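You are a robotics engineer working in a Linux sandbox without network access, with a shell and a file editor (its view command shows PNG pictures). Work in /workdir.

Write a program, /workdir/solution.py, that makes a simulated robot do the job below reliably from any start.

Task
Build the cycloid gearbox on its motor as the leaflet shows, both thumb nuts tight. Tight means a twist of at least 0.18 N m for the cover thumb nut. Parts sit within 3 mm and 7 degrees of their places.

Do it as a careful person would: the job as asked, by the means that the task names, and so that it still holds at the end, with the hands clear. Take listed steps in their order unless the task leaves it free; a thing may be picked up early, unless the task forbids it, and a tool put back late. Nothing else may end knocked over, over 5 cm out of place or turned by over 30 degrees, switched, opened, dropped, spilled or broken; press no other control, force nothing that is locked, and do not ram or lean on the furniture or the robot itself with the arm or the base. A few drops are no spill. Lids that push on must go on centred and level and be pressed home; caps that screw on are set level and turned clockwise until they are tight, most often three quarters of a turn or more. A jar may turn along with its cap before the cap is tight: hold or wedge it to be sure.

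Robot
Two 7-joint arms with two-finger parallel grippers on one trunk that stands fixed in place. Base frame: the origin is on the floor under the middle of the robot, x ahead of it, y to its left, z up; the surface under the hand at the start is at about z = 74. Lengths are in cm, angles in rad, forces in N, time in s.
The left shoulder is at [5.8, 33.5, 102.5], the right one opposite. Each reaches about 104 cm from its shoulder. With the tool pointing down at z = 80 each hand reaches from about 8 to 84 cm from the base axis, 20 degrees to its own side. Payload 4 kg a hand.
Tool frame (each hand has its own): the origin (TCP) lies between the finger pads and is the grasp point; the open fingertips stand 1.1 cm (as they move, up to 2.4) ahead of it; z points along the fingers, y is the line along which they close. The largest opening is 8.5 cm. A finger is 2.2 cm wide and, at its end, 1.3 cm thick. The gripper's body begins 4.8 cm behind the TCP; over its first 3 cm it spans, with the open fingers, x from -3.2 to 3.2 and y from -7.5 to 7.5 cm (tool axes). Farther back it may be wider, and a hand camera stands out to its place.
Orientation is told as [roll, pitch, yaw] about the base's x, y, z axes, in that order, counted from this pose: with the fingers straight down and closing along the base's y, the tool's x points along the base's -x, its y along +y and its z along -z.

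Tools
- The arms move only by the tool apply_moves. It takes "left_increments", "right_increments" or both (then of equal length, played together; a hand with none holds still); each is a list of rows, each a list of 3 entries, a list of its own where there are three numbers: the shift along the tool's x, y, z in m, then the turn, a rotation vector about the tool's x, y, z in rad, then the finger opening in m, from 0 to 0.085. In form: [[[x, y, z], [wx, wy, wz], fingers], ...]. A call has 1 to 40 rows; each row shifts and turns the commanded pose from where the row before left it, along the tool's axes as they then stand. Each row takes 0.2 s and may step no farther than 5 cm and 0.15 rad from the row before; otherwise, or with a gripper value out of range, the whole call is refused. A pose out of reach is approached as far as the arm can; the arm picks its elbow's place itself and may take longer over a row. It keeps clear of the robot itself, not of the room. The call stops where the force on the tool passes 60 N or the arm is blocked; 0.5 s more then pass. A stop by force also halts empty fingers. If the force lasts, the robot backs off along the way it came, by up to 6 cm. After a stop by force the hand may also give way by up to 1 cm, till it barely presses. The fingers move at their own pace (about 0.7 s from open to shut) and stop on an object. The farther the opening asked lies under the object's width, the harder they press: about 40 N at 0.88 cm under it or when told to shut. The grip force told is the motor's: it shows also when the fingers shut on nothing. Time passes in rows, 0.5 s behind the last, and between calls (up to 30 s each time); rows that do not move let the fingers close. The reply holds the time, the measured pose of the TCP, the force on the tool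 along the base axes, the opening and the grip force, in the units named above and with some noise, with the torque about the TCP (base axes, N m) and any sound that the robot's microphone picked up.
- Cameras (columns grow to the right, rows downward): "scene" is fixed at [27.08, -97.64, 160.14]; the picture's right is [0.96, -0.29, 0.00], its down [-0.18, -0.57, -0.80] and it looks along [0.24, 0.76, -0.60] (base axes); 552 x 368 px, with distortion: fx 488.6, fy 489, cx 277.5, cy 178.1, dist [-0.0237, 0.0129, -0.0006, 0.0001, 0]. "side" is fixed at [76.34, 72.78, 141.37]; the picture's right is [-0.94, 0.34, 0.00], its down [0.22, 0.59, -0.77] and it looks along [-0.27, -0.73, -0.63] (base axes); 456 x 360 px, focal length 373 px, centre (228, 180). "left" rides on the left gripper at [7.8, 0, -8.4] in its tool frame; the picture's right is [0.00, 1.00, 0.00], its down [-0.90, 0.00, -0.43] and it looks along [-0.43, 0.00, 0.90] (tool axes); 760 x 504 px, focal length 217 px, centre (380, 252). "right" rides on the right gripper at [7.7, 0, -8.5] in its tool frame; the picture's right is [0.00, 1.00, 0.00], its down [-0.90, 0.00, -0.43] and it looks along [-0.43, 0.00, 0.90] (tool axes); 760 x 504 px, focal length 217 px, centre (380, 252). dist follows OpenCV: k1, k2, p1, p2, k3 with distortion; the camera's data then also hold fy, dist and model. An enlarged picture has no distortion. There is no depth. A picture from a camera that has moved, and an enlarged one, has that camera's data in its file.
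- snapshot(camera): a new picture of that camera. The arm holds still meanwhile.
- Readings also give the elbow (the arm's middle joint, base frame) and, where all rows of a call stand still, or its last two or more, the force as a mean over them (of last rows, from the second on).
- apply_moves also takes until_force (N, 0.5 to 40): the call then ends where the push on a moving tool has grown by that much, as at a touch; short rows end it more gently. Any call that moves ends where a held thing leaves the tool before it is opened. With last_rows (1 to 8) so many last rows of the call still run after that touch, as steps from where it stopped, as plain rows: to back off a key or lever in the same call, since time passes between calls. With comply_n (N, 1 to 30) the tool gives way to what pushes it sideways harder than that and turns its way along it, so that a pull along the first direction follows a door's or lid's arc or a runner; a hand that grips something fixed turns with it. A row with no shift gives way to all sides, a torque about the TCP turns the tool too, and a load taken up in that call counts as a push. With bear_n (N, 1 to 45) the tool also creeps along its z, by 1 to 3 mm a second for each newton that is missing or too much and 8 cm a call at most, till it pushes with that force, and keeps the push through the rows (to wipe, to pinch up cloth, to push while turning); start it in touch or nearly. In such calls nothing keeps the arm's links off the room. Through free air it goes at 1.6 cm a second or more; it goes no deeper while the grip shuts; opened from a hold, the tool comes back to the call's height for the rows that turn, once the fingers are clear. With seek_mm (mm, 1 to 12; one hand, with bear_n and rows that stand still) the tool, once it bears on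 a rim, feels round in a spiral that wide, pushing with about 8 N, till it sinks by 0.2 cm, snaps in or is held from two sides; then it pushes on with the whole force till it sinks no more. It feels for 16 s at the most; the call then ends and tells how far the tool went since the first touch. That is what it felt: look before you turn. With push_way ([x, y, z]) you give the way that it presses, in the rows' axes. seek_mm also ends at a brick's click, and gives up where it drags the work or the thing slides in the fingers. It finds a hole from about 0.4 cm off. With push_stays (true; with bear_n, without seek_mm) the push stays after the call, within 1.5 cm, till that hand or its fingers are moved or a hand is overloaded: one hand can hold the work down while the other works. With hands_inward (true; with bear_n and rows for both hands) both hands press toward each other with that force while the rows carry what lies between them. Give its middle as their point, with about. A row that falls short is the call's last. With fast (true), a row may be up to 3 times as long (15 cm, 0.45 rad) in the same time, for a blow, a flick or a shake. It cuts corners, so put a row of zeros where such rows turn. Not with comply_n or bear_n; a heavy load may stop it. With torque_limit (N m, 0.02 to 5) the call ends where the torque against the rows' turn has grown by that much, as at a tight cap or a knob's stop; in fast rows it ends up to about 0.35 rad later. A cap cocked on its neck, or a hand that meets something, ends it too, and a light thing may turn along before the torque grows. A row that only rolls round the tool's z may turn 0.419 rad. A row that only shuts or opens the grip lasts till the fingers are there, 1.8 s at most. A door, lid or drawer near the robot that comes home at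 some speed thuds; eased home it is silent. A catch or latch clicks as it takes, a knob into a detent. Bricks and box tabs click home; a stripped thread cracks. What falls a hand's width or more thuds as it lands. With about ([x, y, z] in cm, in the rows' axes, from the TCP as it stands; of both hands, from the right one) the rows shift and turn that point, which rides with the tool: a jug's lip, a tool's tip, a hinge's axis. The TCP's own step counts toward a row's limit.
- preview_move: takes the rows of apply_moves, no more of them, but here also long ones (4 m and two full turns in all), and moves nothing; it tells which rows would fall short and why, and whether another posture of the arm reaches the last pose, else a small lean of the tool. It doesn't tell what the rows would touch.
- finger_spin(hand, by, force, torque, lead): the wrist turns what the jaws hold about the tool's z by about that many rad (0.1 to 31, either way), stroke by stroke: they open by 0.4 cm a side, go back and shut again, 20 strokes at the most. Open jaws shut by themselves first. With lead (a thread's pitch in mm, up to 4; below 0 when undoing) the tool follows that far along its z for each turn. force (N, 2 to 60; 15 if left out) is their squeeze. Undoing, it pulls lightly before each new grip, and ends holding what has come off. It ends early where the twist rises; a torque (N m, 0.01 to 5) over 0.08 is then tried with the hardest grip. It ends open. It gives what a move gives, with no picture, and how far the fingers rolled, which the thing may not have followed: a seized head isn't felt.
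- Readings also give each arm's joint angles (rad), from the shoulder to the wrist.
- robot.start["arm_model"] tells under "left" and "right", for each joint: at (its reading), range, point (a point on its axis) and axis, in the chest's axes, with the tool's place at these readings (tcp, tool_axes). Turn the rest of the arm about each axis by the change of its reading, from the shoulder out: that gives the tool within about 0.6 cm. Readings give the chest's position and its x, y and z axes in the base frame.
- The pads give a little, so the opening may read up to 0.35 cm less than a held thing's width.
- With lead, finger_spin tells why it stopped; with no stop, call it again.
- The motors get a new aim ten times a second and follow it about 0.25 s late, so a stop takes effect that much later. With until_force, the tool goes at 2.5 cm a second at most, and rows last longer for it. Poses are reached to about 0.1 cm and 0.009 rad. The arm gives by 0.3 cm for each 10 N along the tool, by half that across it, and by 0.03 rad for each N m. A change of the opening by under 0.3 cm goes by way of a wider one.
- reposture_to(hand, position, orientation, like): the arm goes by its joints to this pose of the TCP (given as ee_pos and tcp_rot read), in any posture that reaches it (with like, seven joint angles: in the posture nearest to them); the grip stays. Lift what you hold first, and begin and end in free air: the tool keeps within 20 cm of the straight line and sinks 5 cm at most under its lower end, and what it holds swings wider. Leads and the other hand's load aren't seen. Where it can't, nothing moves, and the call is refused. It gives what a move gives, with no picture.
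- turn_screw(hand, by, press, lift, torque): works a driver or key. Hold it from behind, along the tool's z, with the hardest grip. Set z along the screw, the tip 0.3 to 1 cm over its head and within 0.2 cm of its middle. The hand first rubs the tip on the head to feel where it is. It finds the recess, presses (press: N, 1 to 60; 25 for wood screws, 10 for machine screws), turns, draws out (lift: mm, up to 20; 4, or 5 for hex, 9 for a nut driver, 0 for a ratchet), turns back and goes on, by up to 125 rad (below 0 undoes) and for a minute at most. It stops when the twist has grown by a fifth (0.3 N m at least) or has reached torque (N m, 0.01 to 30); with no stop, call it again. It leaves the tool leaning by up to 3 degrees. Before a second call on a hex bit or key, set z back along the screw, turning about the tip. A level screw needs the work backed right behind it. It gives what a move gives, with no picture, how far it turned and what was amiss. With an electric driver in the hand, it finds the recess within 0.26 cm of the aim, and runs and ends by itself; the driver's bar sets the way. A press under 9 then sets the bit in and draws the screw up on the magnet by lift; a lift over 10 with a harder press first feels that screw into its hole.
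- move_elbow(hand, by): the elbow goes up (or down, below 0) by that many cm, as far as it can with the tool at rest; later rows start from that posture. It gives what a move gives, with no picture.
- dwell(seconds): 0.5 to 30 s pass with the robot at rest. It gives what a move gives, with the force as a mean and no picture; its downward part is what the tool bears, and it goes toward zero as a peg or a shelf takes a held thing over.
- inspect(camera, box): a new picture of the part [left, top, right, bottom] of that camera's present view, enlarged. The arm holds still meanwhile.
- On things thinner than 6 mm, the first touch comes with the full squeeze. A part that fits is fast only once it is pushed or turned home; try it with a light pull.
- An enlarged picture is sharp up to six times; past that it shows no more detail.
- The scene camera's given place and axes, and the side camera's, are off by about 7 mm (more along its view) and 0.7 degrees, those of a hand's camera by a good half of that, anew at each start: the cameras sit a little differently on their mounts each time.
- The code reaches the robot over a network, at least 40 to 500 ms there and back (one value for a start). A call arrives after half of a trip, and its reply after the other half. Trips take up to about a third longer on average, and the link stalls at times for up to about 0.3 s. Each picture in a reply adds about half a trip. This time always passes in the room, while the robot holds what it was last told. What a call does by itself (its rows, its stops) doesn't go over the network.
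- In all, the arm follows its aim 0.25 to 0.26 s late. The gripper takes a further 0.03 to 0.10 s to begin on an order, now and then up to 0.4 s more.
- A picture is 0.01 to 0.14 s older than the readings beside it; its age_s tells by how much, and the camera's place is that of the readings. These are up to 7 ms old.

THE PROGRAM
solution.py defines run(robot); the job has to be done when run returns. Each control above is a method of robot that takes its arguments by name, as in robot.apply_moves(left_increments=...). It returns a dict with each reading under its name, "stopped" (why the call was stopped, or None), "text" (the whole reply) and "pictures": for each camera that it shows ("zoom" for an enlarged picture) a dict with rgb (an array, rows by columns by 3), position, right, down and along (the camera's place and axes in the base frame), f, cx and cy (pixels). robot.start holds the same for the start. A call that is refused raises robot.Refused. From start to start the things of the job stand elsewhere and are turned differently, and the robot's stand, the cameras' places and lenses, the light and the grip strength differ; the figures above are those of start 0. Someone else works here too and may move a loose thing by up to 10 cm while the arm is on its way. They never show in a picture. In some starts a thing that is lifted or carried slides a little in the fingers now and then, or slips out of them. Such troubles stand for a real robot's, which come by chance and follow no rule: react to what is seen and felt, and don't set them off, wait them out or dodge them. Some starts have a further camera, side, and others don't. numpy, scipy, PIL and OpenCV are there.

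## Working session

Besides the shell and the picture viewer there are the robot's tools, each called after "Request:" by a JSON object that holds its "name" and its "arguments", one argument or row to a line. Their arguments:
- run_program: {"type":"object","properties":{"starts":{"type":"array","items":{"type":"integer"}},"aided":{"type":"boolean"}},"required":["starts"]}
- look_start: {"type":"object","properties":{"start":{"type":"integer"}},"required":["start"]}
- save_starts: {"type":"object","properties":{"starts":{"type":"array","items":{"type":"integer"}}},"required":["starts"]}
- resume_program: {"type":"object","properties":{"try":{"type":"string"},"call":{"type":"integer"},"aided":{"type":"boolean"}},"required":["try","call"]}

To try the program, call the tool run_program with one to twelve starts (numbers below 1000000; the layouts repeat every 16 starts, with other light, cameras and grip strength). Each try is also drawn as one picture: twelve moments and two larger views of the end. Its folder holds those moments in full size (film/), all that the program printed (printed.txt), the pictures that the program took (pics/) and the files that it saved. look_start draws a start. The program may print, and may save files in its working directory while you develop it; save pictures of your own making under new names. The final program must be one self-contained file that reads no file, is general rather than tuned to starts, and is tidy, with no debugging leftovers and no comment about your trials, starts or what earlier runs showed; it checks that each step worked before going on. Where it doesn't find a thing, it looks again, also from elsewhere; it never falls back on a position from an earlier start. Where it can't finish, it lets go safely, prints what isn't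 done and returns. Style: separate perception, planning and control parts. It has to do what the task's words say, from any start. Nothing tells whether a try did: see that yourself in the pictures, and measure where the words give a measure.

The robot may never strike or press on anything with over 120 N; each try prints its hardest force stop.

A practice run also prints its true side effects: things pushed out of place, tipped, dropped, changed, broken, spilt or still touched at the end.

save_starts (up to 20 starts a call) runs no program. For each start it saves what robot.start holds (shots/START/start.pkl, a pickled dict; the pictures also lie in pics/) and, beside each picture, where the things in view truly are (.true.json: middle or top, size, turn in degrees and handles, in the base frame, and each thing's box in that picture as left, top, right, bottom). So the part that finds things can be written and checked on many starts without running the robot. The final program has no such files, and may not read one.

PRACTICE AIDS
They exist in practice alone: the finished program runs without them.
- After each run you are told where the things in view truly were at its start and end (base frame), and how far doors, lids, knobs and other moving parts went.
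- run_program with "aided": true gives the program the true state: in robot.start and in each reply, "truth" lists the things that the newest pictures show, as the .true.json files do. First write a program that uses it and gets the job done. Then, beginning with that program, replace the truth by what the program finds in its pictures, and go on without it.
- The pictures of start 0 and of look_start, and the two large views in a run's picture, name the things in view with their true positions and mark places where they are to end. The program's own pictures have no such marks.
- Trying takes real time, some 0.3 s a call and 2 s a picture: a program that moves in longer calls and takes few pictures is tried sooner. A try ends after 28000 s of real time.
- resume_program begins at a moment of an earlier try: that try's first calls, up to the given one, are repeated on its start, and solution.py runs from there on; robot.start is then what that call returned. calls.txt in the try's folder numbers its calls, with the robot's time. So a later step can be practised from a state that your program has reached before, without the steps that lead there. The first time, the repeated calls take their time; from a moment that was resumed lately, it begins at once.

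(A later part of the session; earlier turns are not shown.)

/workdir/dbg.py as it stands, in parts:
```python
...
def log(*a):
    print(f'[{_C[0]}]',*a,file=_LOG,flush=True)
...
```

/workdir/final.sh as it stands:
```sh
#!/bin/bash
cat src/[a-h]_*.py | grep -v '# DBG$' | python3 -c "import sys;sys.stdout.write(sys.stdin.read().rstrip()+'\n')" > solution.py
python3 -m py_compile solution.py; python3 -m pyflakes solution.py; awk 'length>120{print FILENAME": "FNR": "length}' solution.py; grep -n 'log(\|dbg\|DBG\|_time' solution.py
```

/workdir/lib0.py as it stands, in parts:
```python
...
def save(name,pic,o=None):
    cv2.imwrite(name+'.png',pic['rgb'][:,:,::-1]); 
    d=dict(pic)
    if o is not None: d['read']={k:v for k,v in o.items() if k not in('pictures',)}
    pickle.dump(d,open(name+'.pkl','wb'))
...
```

```bash
cd /workdir; grep -h "fitted.*thumb" runs/045*/log.txt | cut -c1-80; python3 - <<'E'
import re,glob,collections
steps=collections.defaultdict(list)
names=['ycam','odisc','gcam','bdisc']+['roller']*8+['flange','bearing','cover','nut','nut']
for d in sorted(glob.glob('runs/039_*')+glob.glob('runs/040_*')+glob.glob('runs/045_*')):
    t=open(d+'/log.txt').read()
    for b in t.split('== step ')[1:]:
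        n=int(b.split()[0]);steps[names[n]].append(b.count('  tap'))
for k,v in steps.items(): print(k,len(v),sorted(collections.Counter(v).items()))
E
```

```text
[398] fitted 82 thumb nut 0.75 [6.382 0.01  4.45 ] 60.0
[433] fitted 86 thumb nut 0.72 [-6.385  0.028  4.45 ] 82.5
[404] fitted 79 thumb nut 0.78 [6.391 0.027 4.45 ] 67.5
[438] fitted 83 thumb nut 0.78 [-6.423 -0.007  4.45 ] 82.5
[378] fitted 78 thumb nut 0.73 [6.385 0.003 4.45 ] 105.0
[414] fitted 82 thumb nut 0.73 [-6.412  0.013  4.45 ] 75.0
[459] fitted 79 thumb nut 0.72 [6.469 0.    4.45 ] 97.5
[497] fitted 83 thumb nut 0.75 [-6.42   0.029  4.45 ] 67.5
[399] fitted 75 thumb nut 0.72 [ 6.388 -0.032  4.45 ] 60.0
[425] fitted 78 thumb nut 0.75 [-6.434  0.026  4.45 ] 75.0
[479] fitted 81 thumb nut 0.72 [6.416 0.02  4.45 ] 105.0
[527] fitted 85 thumb nut 0.67 [-6.418 -0.02   4.45 ] 82.5
[386] fitted 76 thumb nut 0.77 [6.387 0.015 4.45 ] 75.0
[412] fitted 79 thumb nut 0.78 [-6.416  0.005  4.45 ] 45.0
[506] fitted 91 thumb nut 0.77 [6.398 0.024 4.45 ] 67.5
[529] fitted 94 thumb nut 0.77 [-6.401  0.028  4.45 ] 67.5
[455] fitted 89 thumb nut 0.75 [ 6.377 -0.006  4.45 ] 82.5
[501] fitted 98 thumb nut 0.79 [-6.381 -0.003  4.45 ] 82.5
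[465] fitted 93 thumb nut 0.73 [ 6.411 -0.011  4.45 ] 67.5
[494] fitted 96 thumb nut 0.72 [-6.402  0.005  4.45 ] 82.5
[376] fitted 77 thumb nut 0.71 [6.422 0.054 4.45 ] 97.5
[403] fitted 80 thumb nut 0.74 [-6.398  0.03   4.45 ] 67.5
[424] fitted 79 thumb nut 0.71 [6.381 0.005 4.45 ] 105.0
[450] fitted 82 thumb nut 0.77 [-6.384  0.041  4.45 ] 75.0
ycam 37 [(1, 17), (2, 6), (3, 3), (4, 2), (5, 4), (6, 1), (8, 2), (13, 1), (21, 1)]
odisc 37 [(1, 10), (2, 3), (3, 8), (4, 1), (5, 4), (6, 3), (7, 1), (8, 2), (9, 1), (11, 2), (12, 1), (21, 1)]
gcam 40 [(1, 17), (2, 10), (3, 4), (4, 3), (5, 1), (6, 1), (7, 1), (10, 1), (14, 1), (15, 1)]
bdisc 40 [(1, 12), (2, 7), (3, 7), (4, 2), (5, 2), (6, 1), (7, 1), (9, 1), (11, 1), (12, 1), (14, 1), (15, 1), (16, 1), (18, 1), (22, 1)]
roller 288 [(1, 234), (2, 22), (3, 19), (4, 6), (5, 2), (6, 2), (9, 1), (21, 2)]
flange 36 [(1, 20), (2, 10), (4, 1), (7, 1), (8, 1), (15, 1), (21, 2)]
bearing 36 [(0, 1), (1, 33), (2, 2)]
cover 35 [(0, 1), (1, 14), (2, 8), (3, 5), (4, 2), (5, 3), (6, 1), (7, 1)]
nut 68 [(1, 43), (2, 15), (3, 7), (4, 2), (5, 1)]
```

```bash
cd /workdir; grep -B32 -A3 "TROUBLE the orange disc does not" runs/045_start108/log.txt | cut -c1-170;  grep -B28 -A3 "TROUBLE the roller does not" runs/045_start109/log.txt | cut -c1-170
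```

```text
[69] fitted 25 yellow cam 0.69 [ 0.217  0.006 -0.   ] 1.3
[69] == step 1 240
[69] plan right None [ 52.953 -17.965  76.187] -0.22 [ 0. -0.  0.] None
[70]     moved [-0.073 -0.025  0.013] 0.004
[71] examine 26 orange disc 0.81 [ 52.812 -18.134  73.906] 2.0
[71] plan right None [ 52.784 -18.281  76.094] -0.19 [-0. -0.  0.] None
[72]     moved [ 0.046 -0.029  0.026] 0.003
[74] grip 5.69 20.9 [0.4 0.4 1.1] [ 0.016  0.021 -0.064]
[75]     moved [-0.044 -0.009 -0.074] 0.002
[76]     moved [0.001 0.077 0.1  ] 0.009
[77] hold 27 0.61 [-0.288 -0.179 -0.001 -0.     0.     0.004] 5.69 abs [-0.283 -0.051  2.123]
[78]     moved [-0.025 -0.051 -0.05 ] 0.006
[79]   tap [ 0.006 -0.017] [ 0.057 -0.044  0.63 ] [0.2 0.8 0.1] [0.002 0.002 0.001]
[80]   tap [ 0.087 -0.004] [0.137 0.065 0.6  ] [ 0.6 -0.2  0.1] [0.002 0.002 0.003]
[81]   tap [ 0.027 -0.084] [ 0.077 -0.134  0.62 ] [-0.3  0.2  0.7] [0.002 0.002 0.001]
[82]   tap [ 0.087 -0.004] [0.086 0.064 0.619] [ 0.6 -0.9  1.2] [ 0.001 -0.002  0.002]
[83]   tap [ 0.017 -0.074] [ 0.026 -0.026  0.599] [-0.1  0.6  0.5] [ 0.001 -0.002  0.002]
[84]   tap [ 0.107 -0.024] [ 0.136 -0.066  0.599] [0.5 0.  1. ] [ 0.001 -0.002  0.002]
[85]   tap [ 0.017 -0.094] [-0.014 -0.096  0.579] [0.  0.4 0.1] [ 0.001 -0.002  0.002]
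[86]   tap [ 0.097 -0.004] [0.096 0.054 0.579] [-0.7 -0.1  0.1] [ 0.001 -0.002  0.002]
[87]   tap [ 0.097 -0.014] [ 0.036 -0.016  0.589] [-0.6  0.   0.6] [ 0.001 -0.002  0.002]
[88]   tap [ 0.107 -0.014] [0.076 0.004 0.589] [-0.4 -0.6  0.4] [ 0.001 -0.002  0.002]
[89]   tap [ 0.047 -0.094] [ 0.096 -0.146  0.579] [-0.8 -0.3  0.5] [ 0.001 -0.002  0.002]
[90]   tap [ 0.047 -0.084] [ 0.016 -0.086  0.569] [-0.6 -0.3 -0.5] [ 0.001 -0.002  0.002]
[91]   tap [ 0.117 -0.024] [ 0.156 -0.036  0.579] [-0.7 -0.5  0.9] [ 0.001 -0.002  0.002]
[92]   tap [ 0.087 -0.064] [ 0.096 -0.116  0.579] [ 0.3 -0.8  0.1] [ 0.001 -0.002  0.002]
[93]   tap [ 0.097 -0.034] [0.176 0.004 0.559] [-0.1  0.6  0.9] [ 0.001 -0.002  0.002]
[94]   tap [ 0.087 -0.054] [ 0.016 -0.106  0.579] [-0.6 -0.2  0.3] [ 0.001 -0.002  0.002]
[95]   tap [ 0.097 -0.044] [0.086 0.014 0.549] [0.1 0.4 0.7] [ 0.001 -0.002  0.002]
[96]   tap [-0.033 -0.024] [-0.014 -0.086  0.549] [-0.2  1.   0.4] [ 0.001 -0.002  0.002]
[97]   tap [ 0.087 -0.054] [ 0.126 -0.046  0.559] [0.5 0.1 1. ] [ 0.001 -0.002  0.002]
[98]   tap [-0.023 -0.004] [-0.054  0.054  0.559] [0.1 0.4 0.2] [ 0.001 -0.002  0.002]
[98] TROUBLE the orange disc does not go in [ 63.53 -15.86  82.94] 5.69
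[99]     moved [-0.009 -0.099 -0.05 ] 0.003
[100]     moved [-0.006  0.053  0.02 ] 0.004
[101] down [-0.042  0.039 -0.039] [-0.3 -0.7 -0.1]
[294] grip 1.04 37.1 [-1.  -0.4  0.2] [-0.031 -0.016 -0.047]
[295]     moved [-0.081  0.004 -0.037] 0.006
[296]     moved [ 0.047  0.026 -0.22 ] 0.004
[297] hold 67 0.65 [ 0.172  0.001  0.     0.    -0.021  0.   ] 1.04 abs [ 0.207 -0.004  6.102]
[298]     moved [0.008 0.029 0.156] 0.004
[300]     moved [ 0.118 -0.081  0.006] 0.004
[301]     moved [-0.082  0.039  0.006] 0.01
[302]     moved [ 0.058 -0.031  0.036] 0.007
[303]   tap [-0.04  0.  ] [-0.059 -0.004  1.396] [-0.4  0.1  1. ] [ 0.003  0.001 -0.002]
[304]   tap [-0.01  0.02] [-0.008  0.047  1.366] [ 0.4 -0.4  0.6] [ 0.003  0.003 -0.002]
[305]   tap [-0.02 -0.03] [0.04  0.046 1.366] [-0.1  0.   0.4] [ 0.003 -0.    -0.002]
[306]   tap [-0.02 -0.03] [0.021 0.055 1.356] [-0.5  0.5  1.3] [ 0.004  0.001 -0.002]
[307]   tap [-0.03 -0.04] [-0.011  0.013  1.367] [0.6 0.  0.4] [ 0.006 -0.002 -0.002]
[308]   tap [-0.07 -0.05] [-0.041 -0.017  1.377] [1.2 1.4 0.1] [ 0.006 -0.002 -0.002]
[309]   tap [-0.07  0.06] [-0.051  0.093  1.367] [ 0.1 -0.3  0. ] [ 0.006 -0.002 -0.002]
[310]   tap [-0.09 -0.05] [-0.051  0.033  1.387] [0.8 0.9 0.9] [ 0.006 -0.002 -0.002]
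[311]   tap [ 0.02 -0.04] [0.115 0.039 1.377] [ 0.3 -0.3 -0.2] [ 0.005 -0.001 -0.002]
[312]   tap [ 0.02 -0.04] [0.025 0.047 1.368] [ 0.7 -0.6  0.4] [ 0.006 -0.001 -0.002]
[313]   tap [-0.1  -0.05] [-0.034  0.009  1.387] [-0.2 -0.3  0.8] [ 0.005  0.001 -0.002]
[314]   tap [-0.1  -0.05] [-0.055  0.017  1.388] [-0.5 -0.5  1.2] [ 0.006 -0.001 -0.002]
[315]   tap [-0.09 -0.06] [-0.045  0.027  1.388] [0.5 0.9 1.1] [ 0.006 -0.001 -0.002]
[316]   tap [-0.09 -0.06] [-0.055  0.027  1.388] [ 0.9  1.4 -0.1] [ 0.006 -0.001 -0.002]
[317]   tap [ 0.04 -0.03] [0.055 0.027 1.368] [-0.5 -0.2  0. ] [ 0.006 -0.001 -0.002]
[318]   tap [ 0.02 -0.04] [0.025 0.017 1.368] [ 0.5 -0.1  1.2] [ 0.006 -0.001 -0.002]
[319]   tap [-0.09 -0.06] [-0.055  0.007  1.388] [ 0.4 -1.2  0.4] [ 0.006 -0.001 -0.002]
[320]   tap [0.03 0.12] [0.055 0.177 1.388] [ 0.9 -0.4  0.6] [ 0.006 -0.001 -0.002]
[321]   tap [-0.09 -0.06] [-0.025 -0.003  1.378] [-0.3  0.3  0.3] [ 0.006 -0.001 -0.002]
[322]   tap [-0.09 -0.06] [-0.035  0.037  1.378] [-0.2  0.6  1.1] [ 0.006 -0.001 -0.002]
[322] TROUBLE the roller does not go in [59.9   3.87 86.59] 1.04
[323]     moved [-0.033 -0.027 -0.06 ] 0.007
[324]     moved [ 0.081 -0.01   0.116] 0.007
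[325] down [-0.085  0.012  0.384] [-0.5  0.5  0.4]
```

```bash
cd /workdir; cp -r src src_046; ./final.sh; cp solution.py final_046.py; tail -75 solution.py | head -60
```

```text
411:            logs = np.log(cv2.GaussianBlur(self.rgb.astype(np.float32), (0, 0), 0.8) + level)
            self.last_seen[trouble.thing.kind] = carry(trouble.thing.frame, trouble.thing.kind.shape.middle)
            hand.set_grip(open_for(trouble.thing))
        hand.lift()
        if hand.held:
            self.put_aside(hand)

    def fit(self, step):
        """Gets a part into the gearbox, by way of the bench where it must; gives the hand and the seat."""
        trouble, snags = None, collections.Counter()
        for _ in range(14):
            try:
                if trouble:
                    self.recover(trouble)
                    trouble = None
                while step.kind.name in self.bench.missing():
                    self.look_for(step.kind)
                place = self.bench.housing @ step.seat
                thing = min((thing for thing in self.bench.loose if thing.kind is step.kind),
                            key=lambda thing: (bool(self.bench.floor_of(thing)), distance(thing.frame, place)))
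                plan = self.take(thing, step)
                if plan.spot is None:
                    return plan.hand, self.put_in(plan.hand, step)
                self.set_down(plan.hand, plan.spot)
            except Trouble as new_trouble:
                trouble = new_trouble
                snags[str(trouble)] += 1
                if snags[str(trouble)] > 3:
                    break
        raise Unfinished(f"the {step.kind.name} could not be fitted: {trouble}")

    def do(self, step):
        """Makes one try at a step; the last tries may use up more of the tolerance."""
        number = len(self.bench.fitted)
        self.tries[number] += 1
        if self.tries[number] > 5:
            raise Unfinished(f"the {step.kind.name} does not sit in its place")
        if self.tries[number] > 1:
            print(f"Fitting the {step.kind.name} again.")
        hand, seat = self.fit(step)
        if step.kind is NUT:
            tighten(hand, seat)
            hand.lift()
            if not self.confirm(hand, self.bench.fitted[-1]):
                print("A thumb nut has come tight, but the pictures do not show it plainly in its place.")
        else:
            hand.let_go(release_for(step.kind))
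            hand.lift()
            self.check_work(hand, 0.065 + 0.01 * self.tries[number])

    def withdraw(self):
        """Sets down what is still held, and takes the hand clear."""
        hand = self.active
        for _ in range(3 if hand else 0):
            try:
                if hand.held:
                    hand.lift()
                    self.put_aside(hand)
                self.go(hand, hand.rest)
                break
            except (Trouble, Unfinished) as trouble:
python3.13: No module named pyflakes
```

Request:
{"name": "run_program", "arguments": {
  "starts": [112,113,114,115,116,117,118,119,120,121,122,123]
}}

```text
start 112: the program ran to its end; ended at 1284 s after 419 calls; force stops 0; side effects: none; picture: runs/046_start112/film.png
truly, at the start (base frame, cm): yellow cam middle [71.2, -3.4, 74.6], turned -17.0 degrees; orange lobed disc middle [55.8, 7.6, 74.5], turned -151.0 degrees; green cam middle [44.6, -10.2, 74.6], turned -2.0 degrees; blue lobed disc middle [49.3, 23.2, 74.5], turned -172.0 degrees; ring roller middle [46.0, -24.9, 76.9], turned -71.0 degrees; ring roller middle [47.3, -28.9, 76.9], turned -71.0 degrees; ring roller middle [48.6, -32.9, 76.9], turned -71.0 degrees; ring roller middle [50.0, -36.9, 76.9], turned -71.0 degrees; ring roller middle [50.7, -23.3, 76.9], turned -71.0 degrees; ring roller middle [52.0, -27.3, 76.9], turned -71.0 degrees; ring roller middle [53.4, -31.3, 76.9], turned -71.0 degrees; ring roller middle [54.7, -35.3, 76.9], turned -71.0 degrees; output flange middle [59.8, 38.6, 76.9], turned 89.0 degrees; ball bearing middle [64.2, -19.1, 74.5], turned -109.0 degrees; gearbox cover middle [76.2, -24.8, 74.9], turned 56.0 degrees; cover thumb nut middle [55.9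, 21.9, 74.7], turned 172.0 degrees
truly, at the end (base frame, cm): yellow cam middle [58.4, -6.2, 80.8], turned -90.0 degrees; orange lobed disc middle [58.5, -6.1, 80.9], turned -141.0 degrees; green cam middle [58.4, -5.8, 82.1], turned -90.0 degrees; blue lobed disc middle [58.3, -5.8, 82.1], turned 168.0 degrees; ring roller middle [58.4, -2.7, 81.5], turned -27.0 degrees; ring roller middle [56.1, -3.6, 81.5], turned 5.0 degrees; ring roller middle [58.4, -9.3, 81.5], turned 27.0 degrees; ring roller middle [56.1, -8.4, 81.5], turned -109.0 degrees; ring roller middle [60.7, -3.7, 81.5], turned -116.0 degrees; ring roller middle [61.7, -6.0, 81.5], turned 49.0 degrees; ring roller middle [60.8, -8.4, 81.5], turned 4.0 degrees; ring roller middle [55.1, -6.0, 81.5], turned -49.0 degrees; output flange middle [58.4, -6.0, 83.6], turned 116.0 degrees; ball bearing middle [58.4, -6.0, 83.9], turned -150.0 degrees; gearbox cover middle [58.4, -6.0, 84.8], turned 91.0 degrees; cover thumb nut middle [58.4, -12.4, 85.4], turned 118.0 degrees
The gearbox is built and both thumb nuts are tight.

start 113: the program ran to its end; ended at 1310 s after 481 calls; force stops 0; side effects: none; picture: runs/046_start113/film.png
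truly, at the start (base frame, cm): yellow cam middle [51.0, -11.7, 74.6], turned 139.0 degrees; orange lobed disc middle [71.5, 15.8, 74.5], turned 155.0 degrees; green cam middle [77.4, -2.2, 74.6], turned -152.0 degrees; blue lobed disc middle [60.5, 15.9, 74.5], turned 8.0 degrees; ring roller middle [53.1, -30.5, 76.9], turned -89.0 degrees; ring roller middle [53.2, -34.7, 76.9], turned -89.0 degrees; ring roller middle [53.3, -38.9, 76.9], turned -89.0 degrees; ring roller middle [53.4, -43.1, 76.9], turned -89.0 degrees; ring roller middle [58.1, -30.4, 76.9], turned -89.0 degrees; ring roller middle [58.2, -34.6, 76.9], turned -89.0 degrees; ring roller middle [58.3, -38.8, 76.9], turned -89.0 degrees; ring roller middle [58.4, -43.0, 76.9], turned -89.0 degrees; output flange middle [73.2, 32.6, 76.9], turned 92.0 degrees; ball bearing middle [59.9, 4.3, 74.5], turned -154.0 degrees; gearbox cover middle [73.3, -35.3, 74.9], turned -128.0 degrees; cover thumb nut middle [83.4, 0.2, 74.7], turned -132.0 degrees
truly, at the end (base frame, cm): yellow cam middle [63.4, -11.2, 80.8], turned -89.0 degrees; orange lobed disc middle [63.5, -11.3, 80.9], turned 116.0 degrees; green cam middle [63.4, -10.8, 82.1], turned -91.0 degrees; blue lobed disc middle [63.5, -10.8, 82.1], turned 11.0 degrees; ring roller middle [65.8, -8.7, 81.5], turned -58.0 degrees; ring roller middle [63.4, -7.7, 81.5], turned 174.0 degrees; ring roller middle [61.1, -8.7, 81.5], turned -103.0 degrees; ring roller middle [60.1, -11.0, 81.5], turned -6.0 degrees; ring roller middle [66.7, -11.0, 81.5], turned -111.0 degrees; ring roller middle [65.8, -13.4, 81.5], turned -111.0 degrees; ring roller middle [63.4, -14.3, 81.5], turned -89.0 degrees; ring roller middle [61.0, -13.4, 81.5],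 turned -73.0 degrees; output flange middle [63.4, -11.0, 83.6], turned 12.0 degrees; ball bearing middle [63.3, -11.0, 83.9], turned 164.0 degrees; gearbox cover middle [63.4, -11.1, 84.8], turned -90.0 degrees; cover thumb nut middle [63.4, -17.4, 85.4], turned 144.0 degrees
The gearbox is built and both thumb nuts are tight.

start 114: the program ran to its end; ended at 1565 s after 527 calls; force stops 0; side effects: none; picture: runs/046_start114/film.png
truly, at the start (base frame, cm): yellow cam middle [80.4, 38.9, 74.6], turned 68.0 degrees; orange lobed disc middle [70.3, 34.2, 74.5], turned 24.0 degrees; green cam middle [50.8, 25.4, 74.6], turned -2.0 degrees; blue lobed disc middle [54.8, 15.2, 74.5], turned -73.0 degrees; ring roller middle [63.3, -17.8, 76.9], turned -87.0 degrees; ring roller middle [63.5, -22.0, 76.9], turned -87.0 degrees; ring roller middle [63.7, -26.2, 76.9], turned -87.0 degrees; ring roller middle [63.9, -30.4, 76.9], turned -87.0 degrees; ring roller middle [68.3, -17.6, 76.9], turned -87.0 degrees; ring roller middle [68.5, -21.8, 76.9], turned -87.0 degrees; ring roller middle [68.7, -26.0, 76.9], turned -87.0 degrees; ring roller middle [68.9, -30.2, 76.9], turned -87.0 degrees; output flange middle [54.5, 45.1, 76.9], turned -119.0 degrees; ball bearing middle [66.1, 20.2, 74.5], turned 101.0 degrees; gearbox cover middle [74.8, 0.6, 74.9], turned -85.0 degrees; cover thumb nut middle [52.1, 5.3, 74.7], turned 165.0 degrees
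truly, at the end (base frame, cm): yellow cam middle [63.4, -1.2, 80.8], turned -88.0 degrees; orange lobed disc middle [63.3, -1.1, 80.9], turned -39.0 degrees; green cam middle [63.4, -0.8, 82.1], turned -89.0 degrees; blue lobed disc middle [63.4, -0.9, 82.1], turned -91.0 degrees; ring roller middle [66.7, -1.0, 81.5], turned -49.0 degrees; ring roller middle [63.4, 2.3, 81.5], turned -12.0 degrees; ring roller middle [61.0, 1.3, 81.5], turned -94.0 degrees; ring roller middle [60.1, -1.0, 81.5], turned -58.0 degrees; ring roller middle [65.7, 1.3, 81.5], turned -102.0 degrees; ring roller middle [65.7, -3.3, 81.5], turned -101.0 degrees; ring roller middle [63.4, -4.3, 81.5], turned -86.0 degrees; ring roller middle [61.1, -3.4, 81.5], turned -134.0 degrees; output flange middle [63.4, -1.0, 83.6], turned 167.0 degrees; ball bearing middle [63.3, -1.0, 83.9], turned 87.0 degrees; gearbox cover middle [63.4, -1.1, 84.8], turned -90.0 degrees; cover thumb nut middle [63.4, -7.4, 85.4], turned 115.0 degrees
Trying again: the yellow cam has slipped out of the fingers.
Fitting the yellow cam again.
Fitting the orange disc again.
Trying again: the flange has slid in the fingers.
Trying again: the flange has slid in the fingers.
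The gearbox is built and both thumb nuts are tight.

start 115: the program ran to its end; ended at 1360 s after 463 calls; force stops 0; side effects: none; picture: runs/046_start115/film.png
truly, at the start (base frame, cm): yellow cam middle [54.3, 41.8, 74.6], turned -121.0 degrees; orange lobed disc middle [90.8, 28.5, 74.5], turned 2.0 degrees; green cam middle [56.8, -7.1, 74.6], turned -89.0 degrees; blue lobed disc middle [51.6, 13.7, 74.5], turned 44.0 degrees; ring roller middle [56.0, -15.5, 76.9], turned -87.0 degrees; ring roller middle [56.2, -19.7, 76.9], turned -87.0 degrees; ring roller middle [56.4, -23.9, 76.9], turned -87.0 degrees; ring roller middle [56.6, -28.1, 76.9], turned -87.0 degrees; ring roller middle [61.0, -15.3, 76.9], turned -87.0 degrees; ring roller middle [61.2, -19.5, 76.9], turned -87.0 degrees; ring roller middle [61.4, -23.7, 76.9], turned -87.0 degrees; ring roller middle [61.6, -27.9, 76.9], turned -87.0 degrees; output flange middle [70.3, 16.5, 76.9], turned -5.0 degrees; ball bearing middle [75.8, -0.2, 74.5], turned 51.0 degrees; gearbox cover middle [77.6, -15.5, 74.9], turned 77.0 degrees; cover thumb nut middle [72.3, 28.3, 74.7], turned -19.0 degrees
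truly, at the end (base frame, cm): yellow cam middle [63.4, 3.8, 80.8], turned -93.0 degrees; orange lobed disc middle [63.3, 3.9, 80.9], turned -38.0 degrees; green cam middle [63.4, 4.2, 82.1], turned -90.0 degrees; blue lobed disc middle [63.5, 4.2, 82.1], turned 12.0 degrees; ring roller middle [66.7, 4.0, 81.5], turned -72.0 degrees; ring roller middle [65.8, 1.7, 81.5], turned -42.0 degrees; ring roller middle [63.4, 0.7, 81.5], turned -77.0 degrees; ring roller middle [61.0, 1.7, 81.5], turned -133.0 degrees; ring roller middle [65.8, 6.3, 81.5], turned -162.0 degrees; ring roller middle [63.4, 7.3, 81.5], turned -132.0 degrees; ring roller middle [61.1, 6.3, 81.5], turned -94.0 degrees; ring roller middle [60.1, 4.0, 81.5], turned -57.0 degrees; output flange middle [63.4, 4.0, 83.6], turned -38.0 degrees; ball bearing middle [63.4, 4.0, 83.9], turned 43.0 degrees; gearbox cover middle [63.4, 4.0, 84.8], turned 90.0 degrees; cover thumb nut middle [63.4, 10.4, 85.4], turned 45.0 degrees
Trying again: the bearing has slipped out of the fingers.
Trying again: the thumb nut has slipped out of the fingers.
The gearbox is built and both thumb nuts are tight.

start 116: the program ran to its end; ended at 1380 s after 447 calls; force stops 0; side effects: none; picture: runs/046_start116/film.png
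truly, at the start (base frame, cm): yellow cam middle [73.2, -4.5, 74.6], turned 26.0 degrees; orange lobed disc middle [51.5, -14.8, 74.5], turned -118.0 degrees; green cam middle [69.9, -22.8, 74.6], turned -50.0 degrees; blue lobed disc middle [61.1, 18.8, 74.5], turned 134.0 degrees; ring roller middle [51.5, -23.6, 76.9], turned -89.0 degrees; ring roller middle [51.5, -27.8, 76.9], turned -89.0 degrees; ring roller middle [51.6, -32.0, 76.9], turned -89.0 degrees; ring roller middle [51.7, -36.2, 76.9], turned -89.0 degrees; ring roller middle [56.5, -23.6, 76.9], turned -89.0 degrees; ring roller middle [56.5, -27.8, 76.9], turned -89.0 degrees; ring roller middle [56.6, -32.0, 76.9], turned -89.0 degrees; ring roller middle [56.7, -36.2, 76.9], turned -89.0 degrees; output flange middle [63.7, 3.5, 76.9], turned -47.0 degrees; ball bearing middle [54.8, -0.5, 74.5], turned 8.0 degrees; gearbox cover middle [79.2, -35.3, 74.9], turned 18.0 degrees; cover thumb nut middle [74.0, 27.0, 74.7], turned -35.0 degrees
truly, at the end (base frame, cm): yellow cam middle [63.4, -11.2, 80.8], turned -92.0 degrees; orange lobed disc middle [63.4, -11.1, 80.9], turned -90.0 degrees; green cam middle [63.4, -10.8, 82.1], turned -90.0 degrees; blue lobed disc middle [63.4, -10.7, 82.1], turned 116.0 degrees; ring roller middle [65.7, -8.6, 81.5], turned -59.0 degrees; ring roller middle [63.4, -7.7, 81.5], turned -14.0 degrees; ring roller middle [61.1, -8.7, 81.5], turned -104.0 degrees; ring roller middle [60.1, -11.0, 81.5], turned -7.0 degrees; ring roller middle [66.7, -11.0, 81.5], turned -96.0 degrees; ring roller middle [65.7, -13.3, 81.5], turned -104.0 degrees; ring roller middle [63.4, -14.3, 81.5], turned -89.0 degrees; ring roller middle [61.1, -13.3, 81.5], turned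 -82.0 degrees; output flange middle [63.4, -11.0, 83.6], turned -38.0 degrees; ball bearing middle [63.4, -11.0, 83.9], turned 56.0 degrees; gearbox cover middle [63.5, -11.0, 84.8], turned 90.0 degrees; cover thumb nut middle [63.4, -4.6, 85.4], turned -166.0 degrees
Trying again: the blue disc is not where it was.
The gearbox is built and both thumb nuts are tight.

start 117: the program ran to its end; ended at 1692 s after 550 calls; force stops 0; side effects: none; picture: runs/046_start117/film.png
truly, at the start (base frame, cm): yellow cam middle [79.6, 24.3, 74.6], turned -90.0 degrees; orange lobed disc middle [55.3, 16.1, 74.5], turned 106.0 degrees; green cam middle [76.8, 13.6, 74.6], turned 143.0 degrees; blue lobed disc middle [67.2, 14.6, 74.5], turned -59.0 degrees; ring roller middle [61.1, -30.2, 76.9], turned -94.0 degrees; ring roller middle [60.8, -34.4, 76.9], turned -94.0 degrees; ring roller middle [60.5, -38.6, 76.9], turned -94.0 degrees; ring roller middle [60.2, -42.8, 76.9], turned -94.0 degrees; ring roller middle [66.1, -30.6, 76.9], turned -94.0 degrees; ring roller middle [65.8, -34.8, 76.9], turned -94.0 degrees; ring roller middle [65.5, -39.0, 76.9], turned -94.0 degrees; ring roller middle [65.2, -43.1, 76.9], turned -94.0 degrees; output flange middle [58.5, 0.8, 76.9], turned 49.0 degrees; ball bearing middle [71.6, 22.4, 74.5], turned 19.0 degrees; gearbox cover middle [76.6, -8.9, 74.9], turned 67.0 degrees; cover thumb nut middle [73.5, 5.7, 74.7], turned -43.0 degrees
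truly, at the end (base frame, cm): yellow cam middle [63.4, -11.2, 80.8], turned -91.0 degrees; orange lobed disc middle [63.5, -11.2, 80.9], turned 116.0 degrees; green cam middle [63.4, -10.8, 82.1], turned -90.0 degrees; blue lobed disc middle [63.4, -10.9, 82.1], turned -90.0 degrees; ring roller middle [65.7, -8.6, 81.5], turned -64.0 degrees; ring roller middle [63.4, -7.7, 81.5], turned 161.0 degrees; ring roller middle [63.4, -14.3, 81.5], turned -94.0 degrees; ring roller middle [61.0, -13.3, 81.5], turned -79.0 degrees; ring roller middle [66.7, -11.0, 81.5], turned -117.0 degrees; ring roller middle [65.7, -13.3, 81.5], turned -109.0 degrees; ring roller middle [61.0, -8.6, 81.5], turned -109.0 degrees; ring roller middle [60.1, -11.0, 81.5], turned -19.0 degrees; output flange middle [63.4, -10.9, 83.6], turned 116.0 degrees; ball bearing middle [63.4, -10.9, 83.9], turned -29.0 degrees; gearbox cover middle [63.4, -10.9, 84.8], turned 90.0 degrees; cover thumb nut middle [63.4, -17.4, 85.4], turned -107.0 degrees
Fitting the yellow cam again.
Fitting the orange disc again.
The gearbox is built and both thumb nuts are tight.

start 118: the program ran to its end; ended at 1553 s after 528 calls; force stops 0; side effects: none; picture: runs/046_start118/film.png
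truly, at the start (base frame, cm): yellow cam middle [49.3, -6.2, 74.6], turned -84.0 degrees; orange lobed disc middle [67.4, 24.2, 74.5], turned 110.0 degrees; green cam middle [75.1, -9.8, 74.6], turned 122.0 degrees; blue lobed disc middle [56.2, 28.8, 74.5], turned -137.0 degrees; ring roller middle [50.6, -22.4, 76.9], turned -55.0 degrees; ring roller middle [53.0, -25.9, 76.9], turned -55.0 degrees; ring roller middle [55.5, -29.3, 76.9], turned -55.0 degrees; ring roller middle [57.9, -32.7, 76.9], turned -55.0 degrees; ring roller middle [54.7, -19.6, 76.9], turned -55.0 degrees; ring roller middle [57.1, -23.0, 76.9], turned -55.0 degrees; ring roller middle [59.6, -26.4, 76.9], turned -55.0 degrees; ring roller middle [62.0, -29.8, 76.9], turned -55.0 degrees; output flange middle [55.3, 10.6, 76.9], turned -40.0 degrees; ball bearing middle [73.8, 13.3, 74.5], turned 140.0 degrees; gearbox cover middle [74.4, -28.6, 74.9], turned -122.0 degrees; cover thumb nut middle [81.3, -16.0, 74.7], turned -91.0 degrees
truly, at the end (base frame, cm): yellow cam middle [63.4, -11.2, 80.8], turned -91.0 degrees; orange lobed disc middle [63.3, -11.3, 80.9], turned 65.0 degrees; green cam middle [63.4, -10.8, 82.1], turned -90.0 degrees; blue lobed disc middle [63.3, -10.8, 82.1], turned 167.0 degrees; ring roller middle [63.4, -7.7, 81.5], turned -78.0 degrees; ring roller middle [63.4, -14.3, 81.5], turned 14.0 degrees; ring roller middle [61.1, -13.3, 81.5], turned -24.0 degrees; ring roller middle [60.1, -11.0, 81.5], turned 12.0 degrees; ring roller middle [66.7, -11.0, 81.5], turned -9.0 degrees; ring roller middle [65.7, -8.7, 81.5], turned 43.0 degrees; ring roller middle [65.7, -13.3, 81.5], turned -2.0 degrees; ring roller middle [61.1, -8.7, 81.5], turned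 -40.0 degrees; output flange middle [63.4, -11.0, 83.6], turned 13.0 degrees; ball bearing middle [63.4, -11.0, 83.9], turned 118.0 degrees; gearbox cover middle [63.4, -11.1, 84.8], turned -89.0 degrees; cover thumb nut middle [63.4, -17.4, 85.4], turned -93.0 degrees
Fitting the yellow cam again.
Fitting the orange disc again.
Trying again: the blue disc has slid in the fingers.
The gearbox is built and both thumb nuts are tight.

start 119: the program ran to its end; ended at 1394 s after 510 calls; force stops 0; side effects: none; picture: runs/046_start119/film.png
truly, at the start (base frame, cm): yellow cam middle [57.9, 24.3, 74.6], turned 51.0 degrees; orange lobed disc middle [74.2, 23.8, 74.5], turned -164.0 degrees; green cam middle [66.1, -28.2, 74.6], turned 117.0 degrees; blue lobed disc middle [87.5, 10.4, 74.5], turned 170.0 degrees; ring roller middle [58.5, -39.3, 76.9], turned -63.0 degrees; ring roller middle [60.4, -43.0, 76.9], turned -63.0 degrees; ring roller middle [62.3, -46.8, 76.9], turned -63.0 degrees; ring roller middle [64.2, -50.5, 76.9], turned -63.0 degrees; ring roller middle [63.0, -37.0, 76.9], turned -63.0 degrees; ring roller middle [64.9, -40.8, 76.9], turned -63.0 degrees; ring roller middle [66.8, -44.5, 76.9], turned -63.0 degrees; ring roller middle [68.6, -48.3, 76.9], turned -63.0 degrees; output flange middle [54.7, -21.0, 76.9], turned -92.0 degrees; ball bearing middle [64.6, 14.8, 74.5], turned -2.0 degrees; gearbox cover middle [83.1, -6.6, 74.9], turned 118.0 degrees; cover thumb nut middle [66.3, 4.0, 74.7], turned -86.0 degrees
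truly, at the end (base frame, cm): yellow cam middle [68.4, -16.2, 80.8], turned -91.0 degrees; orange lobed disc middle [68.4, -16.2, 80.9], turned 115.0 degrees; green cam middle [68.4, -15.8, 82.1], turned -91.0 degrees; blue lobed disc middle [68.3, -15.8, 82.1], turned 167.0 degrees; ring roller middle [70.7, -18.3, 81.5], turned -11.0 degrees; ring roller middle [68.4, -12.7, 81.5], turned -94.0 degrees; ring roller middle [66.0, -13.6, 81.5], turned -27.0 degrees; ring roller middle [66.1, -18.4, 81.5], turned -56.0 degrees; ring roller middle [71.7, -16.0, 81.5], turned -24.0 degrees; ring roller middle [70.7, -13.7, 81.5], turned 33.0 degrees; ring roller middle [68.4, -19.3, 81.5], turned -3.0 degrees; ring roller middle [65.1, -16.0, 81.5], turned -88.0 degrees; output flange middle [68.4, -15.9, 83.6], turned -39.0 degrees; ball bearing middle [68.4, -15.9, 83.9], turned -55.0 degrees; gearbox cover middle [68.3, -16.0, 84.8], turned 90.0 degrees; cover thumb nut middle [68.4, -22.4, 85.4], turned -154.0 degrees
Trying again: the roller has slipped out of the fingers.
Trying again: the roller has slipped out of the fingers.
The gearbox is built and both thumb nuts are tight.

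start 120: the program ran to its end; ended at 1191 s after 374 calls; force stops 0; side effects: none; picture: runs/046_start120/film.png
truly, at the start (base frame, cm): yellow cam middle [71.4, -18.4, 74.6], turned -104.0 degrees; orange lobed disc middle [69.3, -9.3, 74.5], turned -42.0 degrees; green cam middle [46.5, -5.8, 74.6], turned 23.0 degrees; blue lobed disc middle [54.6, -4.4, 74.5], turned 56.0 degrees; ring roller middle [48.8, -26.5, 76.9], turned -105.0 degrees; ring roller middle [47.7, -30.5, 76.9], turned -105.0 degrees; ring roller middle [46.6, -34.6, 76.9], turned -105.0 degrees; ring roller middle [45.6, -38.7, 76.9], turned -105.0 degrees; ring roller middle [53.6, -27.8, 76.9], turned -105.0 degrees; ring roller middle [52.6, -31.8, 76.9], turned -105.0 degrees; ring roller middle [51.5, -35.9, 76.9], turned -105.0 degrees; ring roller middle [50.4, -39.9, 76.9], turned -105.0 degrees; output flange middle [62.0, 19.7, 76.9], turned 160.0 degrees; ball bearing middle [69.5, 1.4, 74.5], turned -1.0 degrees; gearbox cover middle [69.6, -39.9, 74.9], turned -132.0 degrees; cover thumb nut middle [46.8, 7.0, 74.7], turned 127.0 degrees
truly, at the end (base frame, cm): yellow cam middle [58.4, -16.2, 80.8], turned -91.0 degrees; orange lobed disc middle [58.4, -16.2, 80.9], turned 11.0 degrees; green cam middle [58.4, -15.8, 82.1], turned -90.0 degrees; blue lobed disc middle [58.3, -15.9, 82.1], turned -143.0 degrees; ring roller middle [60.7, -13.7, 81.5], turned -72.0 degrees; ring roller middle [58.4, -12.7, 81.5], turned 165.0 degrees; ring roller middle [56.0, -13.7, 81.5], turned -112.0 degrees; ring roller middle [55.1, -16.0, 81.5], turned -37.0 degrees; ring roller middle [61.7, -16.0, 81.5], turned -120.0 degrees; ring roller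 middle [60.7, -18.3, 81.5], turned -112.0 degrees; ring roller middle [58.4, -19.3, 81.5], turned -90.0 degrees; ring roller middle [56.1, -18.4, 81.5], turned -97.0 degrees; output flange middle [58.4, -16.0, 83.6], turned 64.0 degrees; ball bearing middle [58.4, -16.1, 83.9], turned -42.0 degrees; gearbox cover middle [58.4, -16.1, 84.8], turned -90.0 degrees; cover thumb nut middle [58.4, -22.4, 85.4], turned 66.0 degrees
The gearbox is built and both thumb nuts are tight.

start 121: the program ran to its end; ended at 1401 s after 481 calls; force stops 0; side effects: none; picture: runs/046_start121/film.png
truly, at the start (base frame, cm): yellow cam middle [71.6, -17.1, 74.6], turned -112.0 degrees; orange lobed disc middle [60.5, 13.7, 74.5], turned 94.0 degrees; green cam middle [80.4, -20.8, 74.6], turned -149.0 degrees; blue lobed disc middle [54.4, 0.8, 74.5], turned 40.0 degrees; ring roller middle [58.3, -26.0, 76.9], turned -77.0 degrees; ring roller middle [59.3, -30.1, 76.9], turned -77.0 degrees; ring roller middle [60.2, -34.1, 76.9], turned -77.0 degrees; ring roller middle [61.2, -38.2, 76.9], turned -77.0 degrees; ring roller middle [63.2, -24.8, 76.9], turned -77.0 degrees; ring roller middle [64.1, -28.9, 76.9], turned -77.0 degrees; ring roller middle [65.1, -33.0, 76.9], turned -77.0 degrees; ring roller middle [66.0, -37.1, 76.9], turned -77.0 degrees; output flange middle [71.1, -2.3, 76.9], turned 139.0 degrees; ball bearing middle [83.3, 19.6, 74.5], turned 81.0 degrees; gearbox cover middle [82.2, -35.1, 74.9], turned -96.0 degrees; cover thumb nut middle [83.8, -10.5, 74.7], turned -172.0 degrees
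truly, at the end (base frame, cm): yellow cam middle [63.4, -11.2, 80.8], turned -92.0 degrees; orange lobed disc middle [63.4, -11.2, 80.9], turned 116.0 degrees; green cam middle [63.4, -10.8, 82.1], turned -91.0 degrees; blue lobed disc middle [63.3, -10.7, 82.1], turned 116.0 degrees; ring roller middle [65.7, -8.6, 81.5], turned -54.0 degrees; ring roller middle [63.4, -7.7, 81.5], turned -92.0 degrees; ring roller middle [61.1, -8.6, 81.5], turned -9.0 degrees; ring roller middle [60.1, -11.0, 81.5], turned 6.0 degrees; ring roller middle [66.7, -11.0, 81.5], turned -96.0 degrees; ring roller middle [65.7, -13.4, 81.5], turned -1.0 degrees; ring roller middle [63.4, -14.3, 81.5], turned 13.0 degrees; ring roller middle [61.1, -13.3, 81.5], turned -69.0 degrees; output flange middle [63.4, -11.0, 83.6], turned 168.0 degrees; ball bearing middle [63.4, -11.0, 83.9], turned 66.0 degrees; gearbox cover middle [63.3, -11.0, 84.8], turned -90.0 degrees; cover thumb nut middle [63.4, -17.4, 85.4], turned 142.0 degrees
The gearbox is built and both thumb nuts are tight.

start 122: the program ran to its end; ended at 1127 s after 477 calls; force stops 0; side effects: none; picture: runs/046_start122/film.png
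truly, at the start (base frame, cm): yellow cam middle [61.4, 4.4, 74.6], turned 55.0 degrees; orange lobed disc middle [53.3, 25.5, 74.5], turned -165.0 degrees; green cam middle [75.0, -2.7, 74.6], turned -154.0 degrees; blue lobed disc middle [52.2, 7.7, 74.5], turned -9.0 degrees; ring roller middle [54.2, -26.5, 76.9], turned -103.0 degrees; ring roller middle [53.2, -30.6, 76.9], turned -103.0 degrees; ring roller middle [52.3, -34.7, 76.9], turned -103.0 degrees; ring roller middle [51.4, -38.8, 76.9], turned -103.0 degrees; ring roller middle [59.0, -27.6, 76.9], turned -103.0 degrees; ring roller middle [58.1, -31.7, 76.9], turned -103.0 degrees; ring roller middle [57.2, -35.8, 76.9], turned -103.0 degrees; ring roller middle [56.3, -39.9, 76.9], turned -103.0 degrees; output flange middle [48.4, -6.4, 76.9], turned 14.0 degrees; ball bearing middle [69.8, 14.6, 74.5], turned 39.0 degrees; gearbox cover middle [71.4, -24.8, 74.9], turned 92.0 degrees; cover thumb nut middle [62.0, 36.3, 74.7], turned 4.0 degrees
truly, at the end (base frame, cm): yellow cam middle [58.4, -6.2, 80.8], turned -91.0 degrees; orange lobed disc middle [58.5, -6.2, 80.9], turned 164.0 degrees; green cam middle [58.4, -5.8, 82.1], turned -91.0 degrees; blue lobed disc middle [58.5, -5.9, 82.1], turned -39.0 degrees; ring roller middle [60.7, -3.7, 81.5], turned -110.0 degrees; ring roller middle [58.4, -2.7, 81.5], turned -20.0 degrees; ring roller middle [56.1, -3.7, 81.5], turned -64.0 degrees; ring roller middle [51.0, -4.5, 74.5], turned -154.0 degrees; ring roller middle [61.7, -6.0, 81.5], turned -65.0 degrees; ring roller middle [60.8, -8.4, 81.5], turned -110.0 degrees; ring roller middle [58.4, -9.3, 81.5], turned -88.0 degrees; ring roller middle [56.2, -39.9, 76.9], turned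 -103.0 degrees; output flange middle [48.0, 7.6, 76.9], turned 3.0 degrees; ball bearing middle [69.8, 14.6, 74.5], turned 39.0 degrees; gearbox cover middle [71.4, -24.8, 74.9], turned 92.0 degrees; cover thumb nut middle [62.0, 36.3, 74.7], turned 4.0 degrees
Trying again: the blue disc has slid in the fingers.
Fitting the green cam again.
Fitting the blue disc again.
Trying again: the blue disc has slid in the fingers.
Trying again: the roller has slipped out of the fingers.
Trying again: the roller has slipped out of the fingers.
Trying again: the roller cannot be taken as it lies.
Trying again: the roller cannot be taken as it lies.
Trying again: the roller cannot be taken as it lies.
Stopped: the roller could not be fitted: the roller cannot be taken as it lies. Not done: roller, roller, flange, bearing, cover, thumb nut, thumb nut.

start 123: the program ran to its end; ended at 1152 s after 378 calls; force stops 0; side effects: none; picture: runs/046_start123/film.png
truly, at the start (base frame, cm): yellow cam middle [46.7, 13.4, 74.6], turned 124.0 degrees; orange lobed disc middle [53.7, 14.9, 74.5], turned -179.0 degrees; green cam middle [45.3, -11.8, 74.6], turned -168.0 degrees; blue lobed disc middle [58.9, 29.6, 74.5], turned -157.0 degrees; ring roller middle [54.1, -22.2, 76.9], turned -111.0 degrees; ring roller middle [52.6, -26.1, 76.9], turned -111.0 degrees; ring roller middle [51.1, -30.0, 76.9], turned -111.0 degrees; ring roller middle [49.6, -33.9, 76.9], turned -111.0 degrees; ring roller middle [58.8, -24.0, 76.9], turned -111.0 degrees; ring roller middle [57.3, -27.9, 76.9], turned -111.0 degrees; ring roller middle [55.8, -31.8, 76.9], turned -111.0 degrees; ring roller middle [54.2, -35.7, 76.9], turned -111.0 degrees; output flange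 middle [67.7, 10.3, 76.9], turned -62.0 degrees; ball bearing middle [68.3, -5.1, 74.5], turned -25.0 degrees; gearbox cover middle [71.2, -32.6, 74.9], turned 122.0 degrees; cover thumb nut middle [76.8, 2.3, 74.7], turned 79.0 degrees
truly, at the end (base frame, cm): yellow cam middle [58.4, -6.2, 80.8], turned -91.0 degrees; orange lobed disc middle [58.5, -6.2, 80.9], turned 167.0 degrees; green cam middle [58.4, -5.8, 82.1], turned -90.0 degrees; blue lobed disc middle [58.3, -5.8, 82.1], turned 168.0 degrees; ring roller middle [60.8, -3.7, 81.5], turned -104.0 degrees; ring roller middle [58.4, -2.7, 81.5], turned -14.0 degrees; ring roller middle [56.1, -3.7, 81.5], turned -104.0 degrees; ring roller middle [55.1, -6.0, 81.5], turned -81.0 degrees; ring roller middle [61.7, -6.0, 81.5], turned -59.0 degrees; ring roller middle [60.8, -8.3, 81.5], turned -104.0 degrees; ring roller middle [58.4, -9.3, 81.5], turned -89.0 degrees; ring roller middle [56.0, -8.4, 81.5], turned -149.0 degrees; output flange middle [58.4, -6.0, 83.6], turned -141.0 degrees; ball bearing middle [58.4, -6.0, 83.9], turned 20.0 degrees; gearbox cover middle [58.5, -6.0, 84.8], turned 90.0 degrees; cover thumb nut middle [58.4, -12.4, 85.4], turned -24.0 degrees
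The gearbox is built and both thumb nuts are tight.
```

```bash
cd /workdir; ls runs/046_start122/pics/*.png | tail -24 | xargs -n1 basename | tr '\n' ' '; python3 - <<'E'
from PIL import Image,ImageDraw
import glob
F=sorted(glob.glob('runs/046_start122/pics/*_zoom.png'))[-6:]
m=Image.new('RGB',(570*3,378*2))
for k,f in enumerate(F):
    im=Image.open(f).convert('RGB').resize((570,378));ImageDraw.Draw(im).text((4,4),f[-12:],fill='red');m.paste(im,(570*(k%3),378*(k//3)))
m.save('m.png')
E
```

```text
427_zoom.png 434_zoom.png 441_zoom.png 443_zoom.png 450_zoom.png 462_zoom.png 464_zoom.png 475_zoom.png 478_zoom.png 482_zoom.png 484_zoom.png 486_zoom.png 498_zoom.png 501_zoom.png 504_zoom.png 506_zoom.png 510_zoom.png 512_zoom.png 514_zoom.png 516_zoom.png 520_zoom.png 523_zoom.png 525_zoom.png 527_zoom.png 
```

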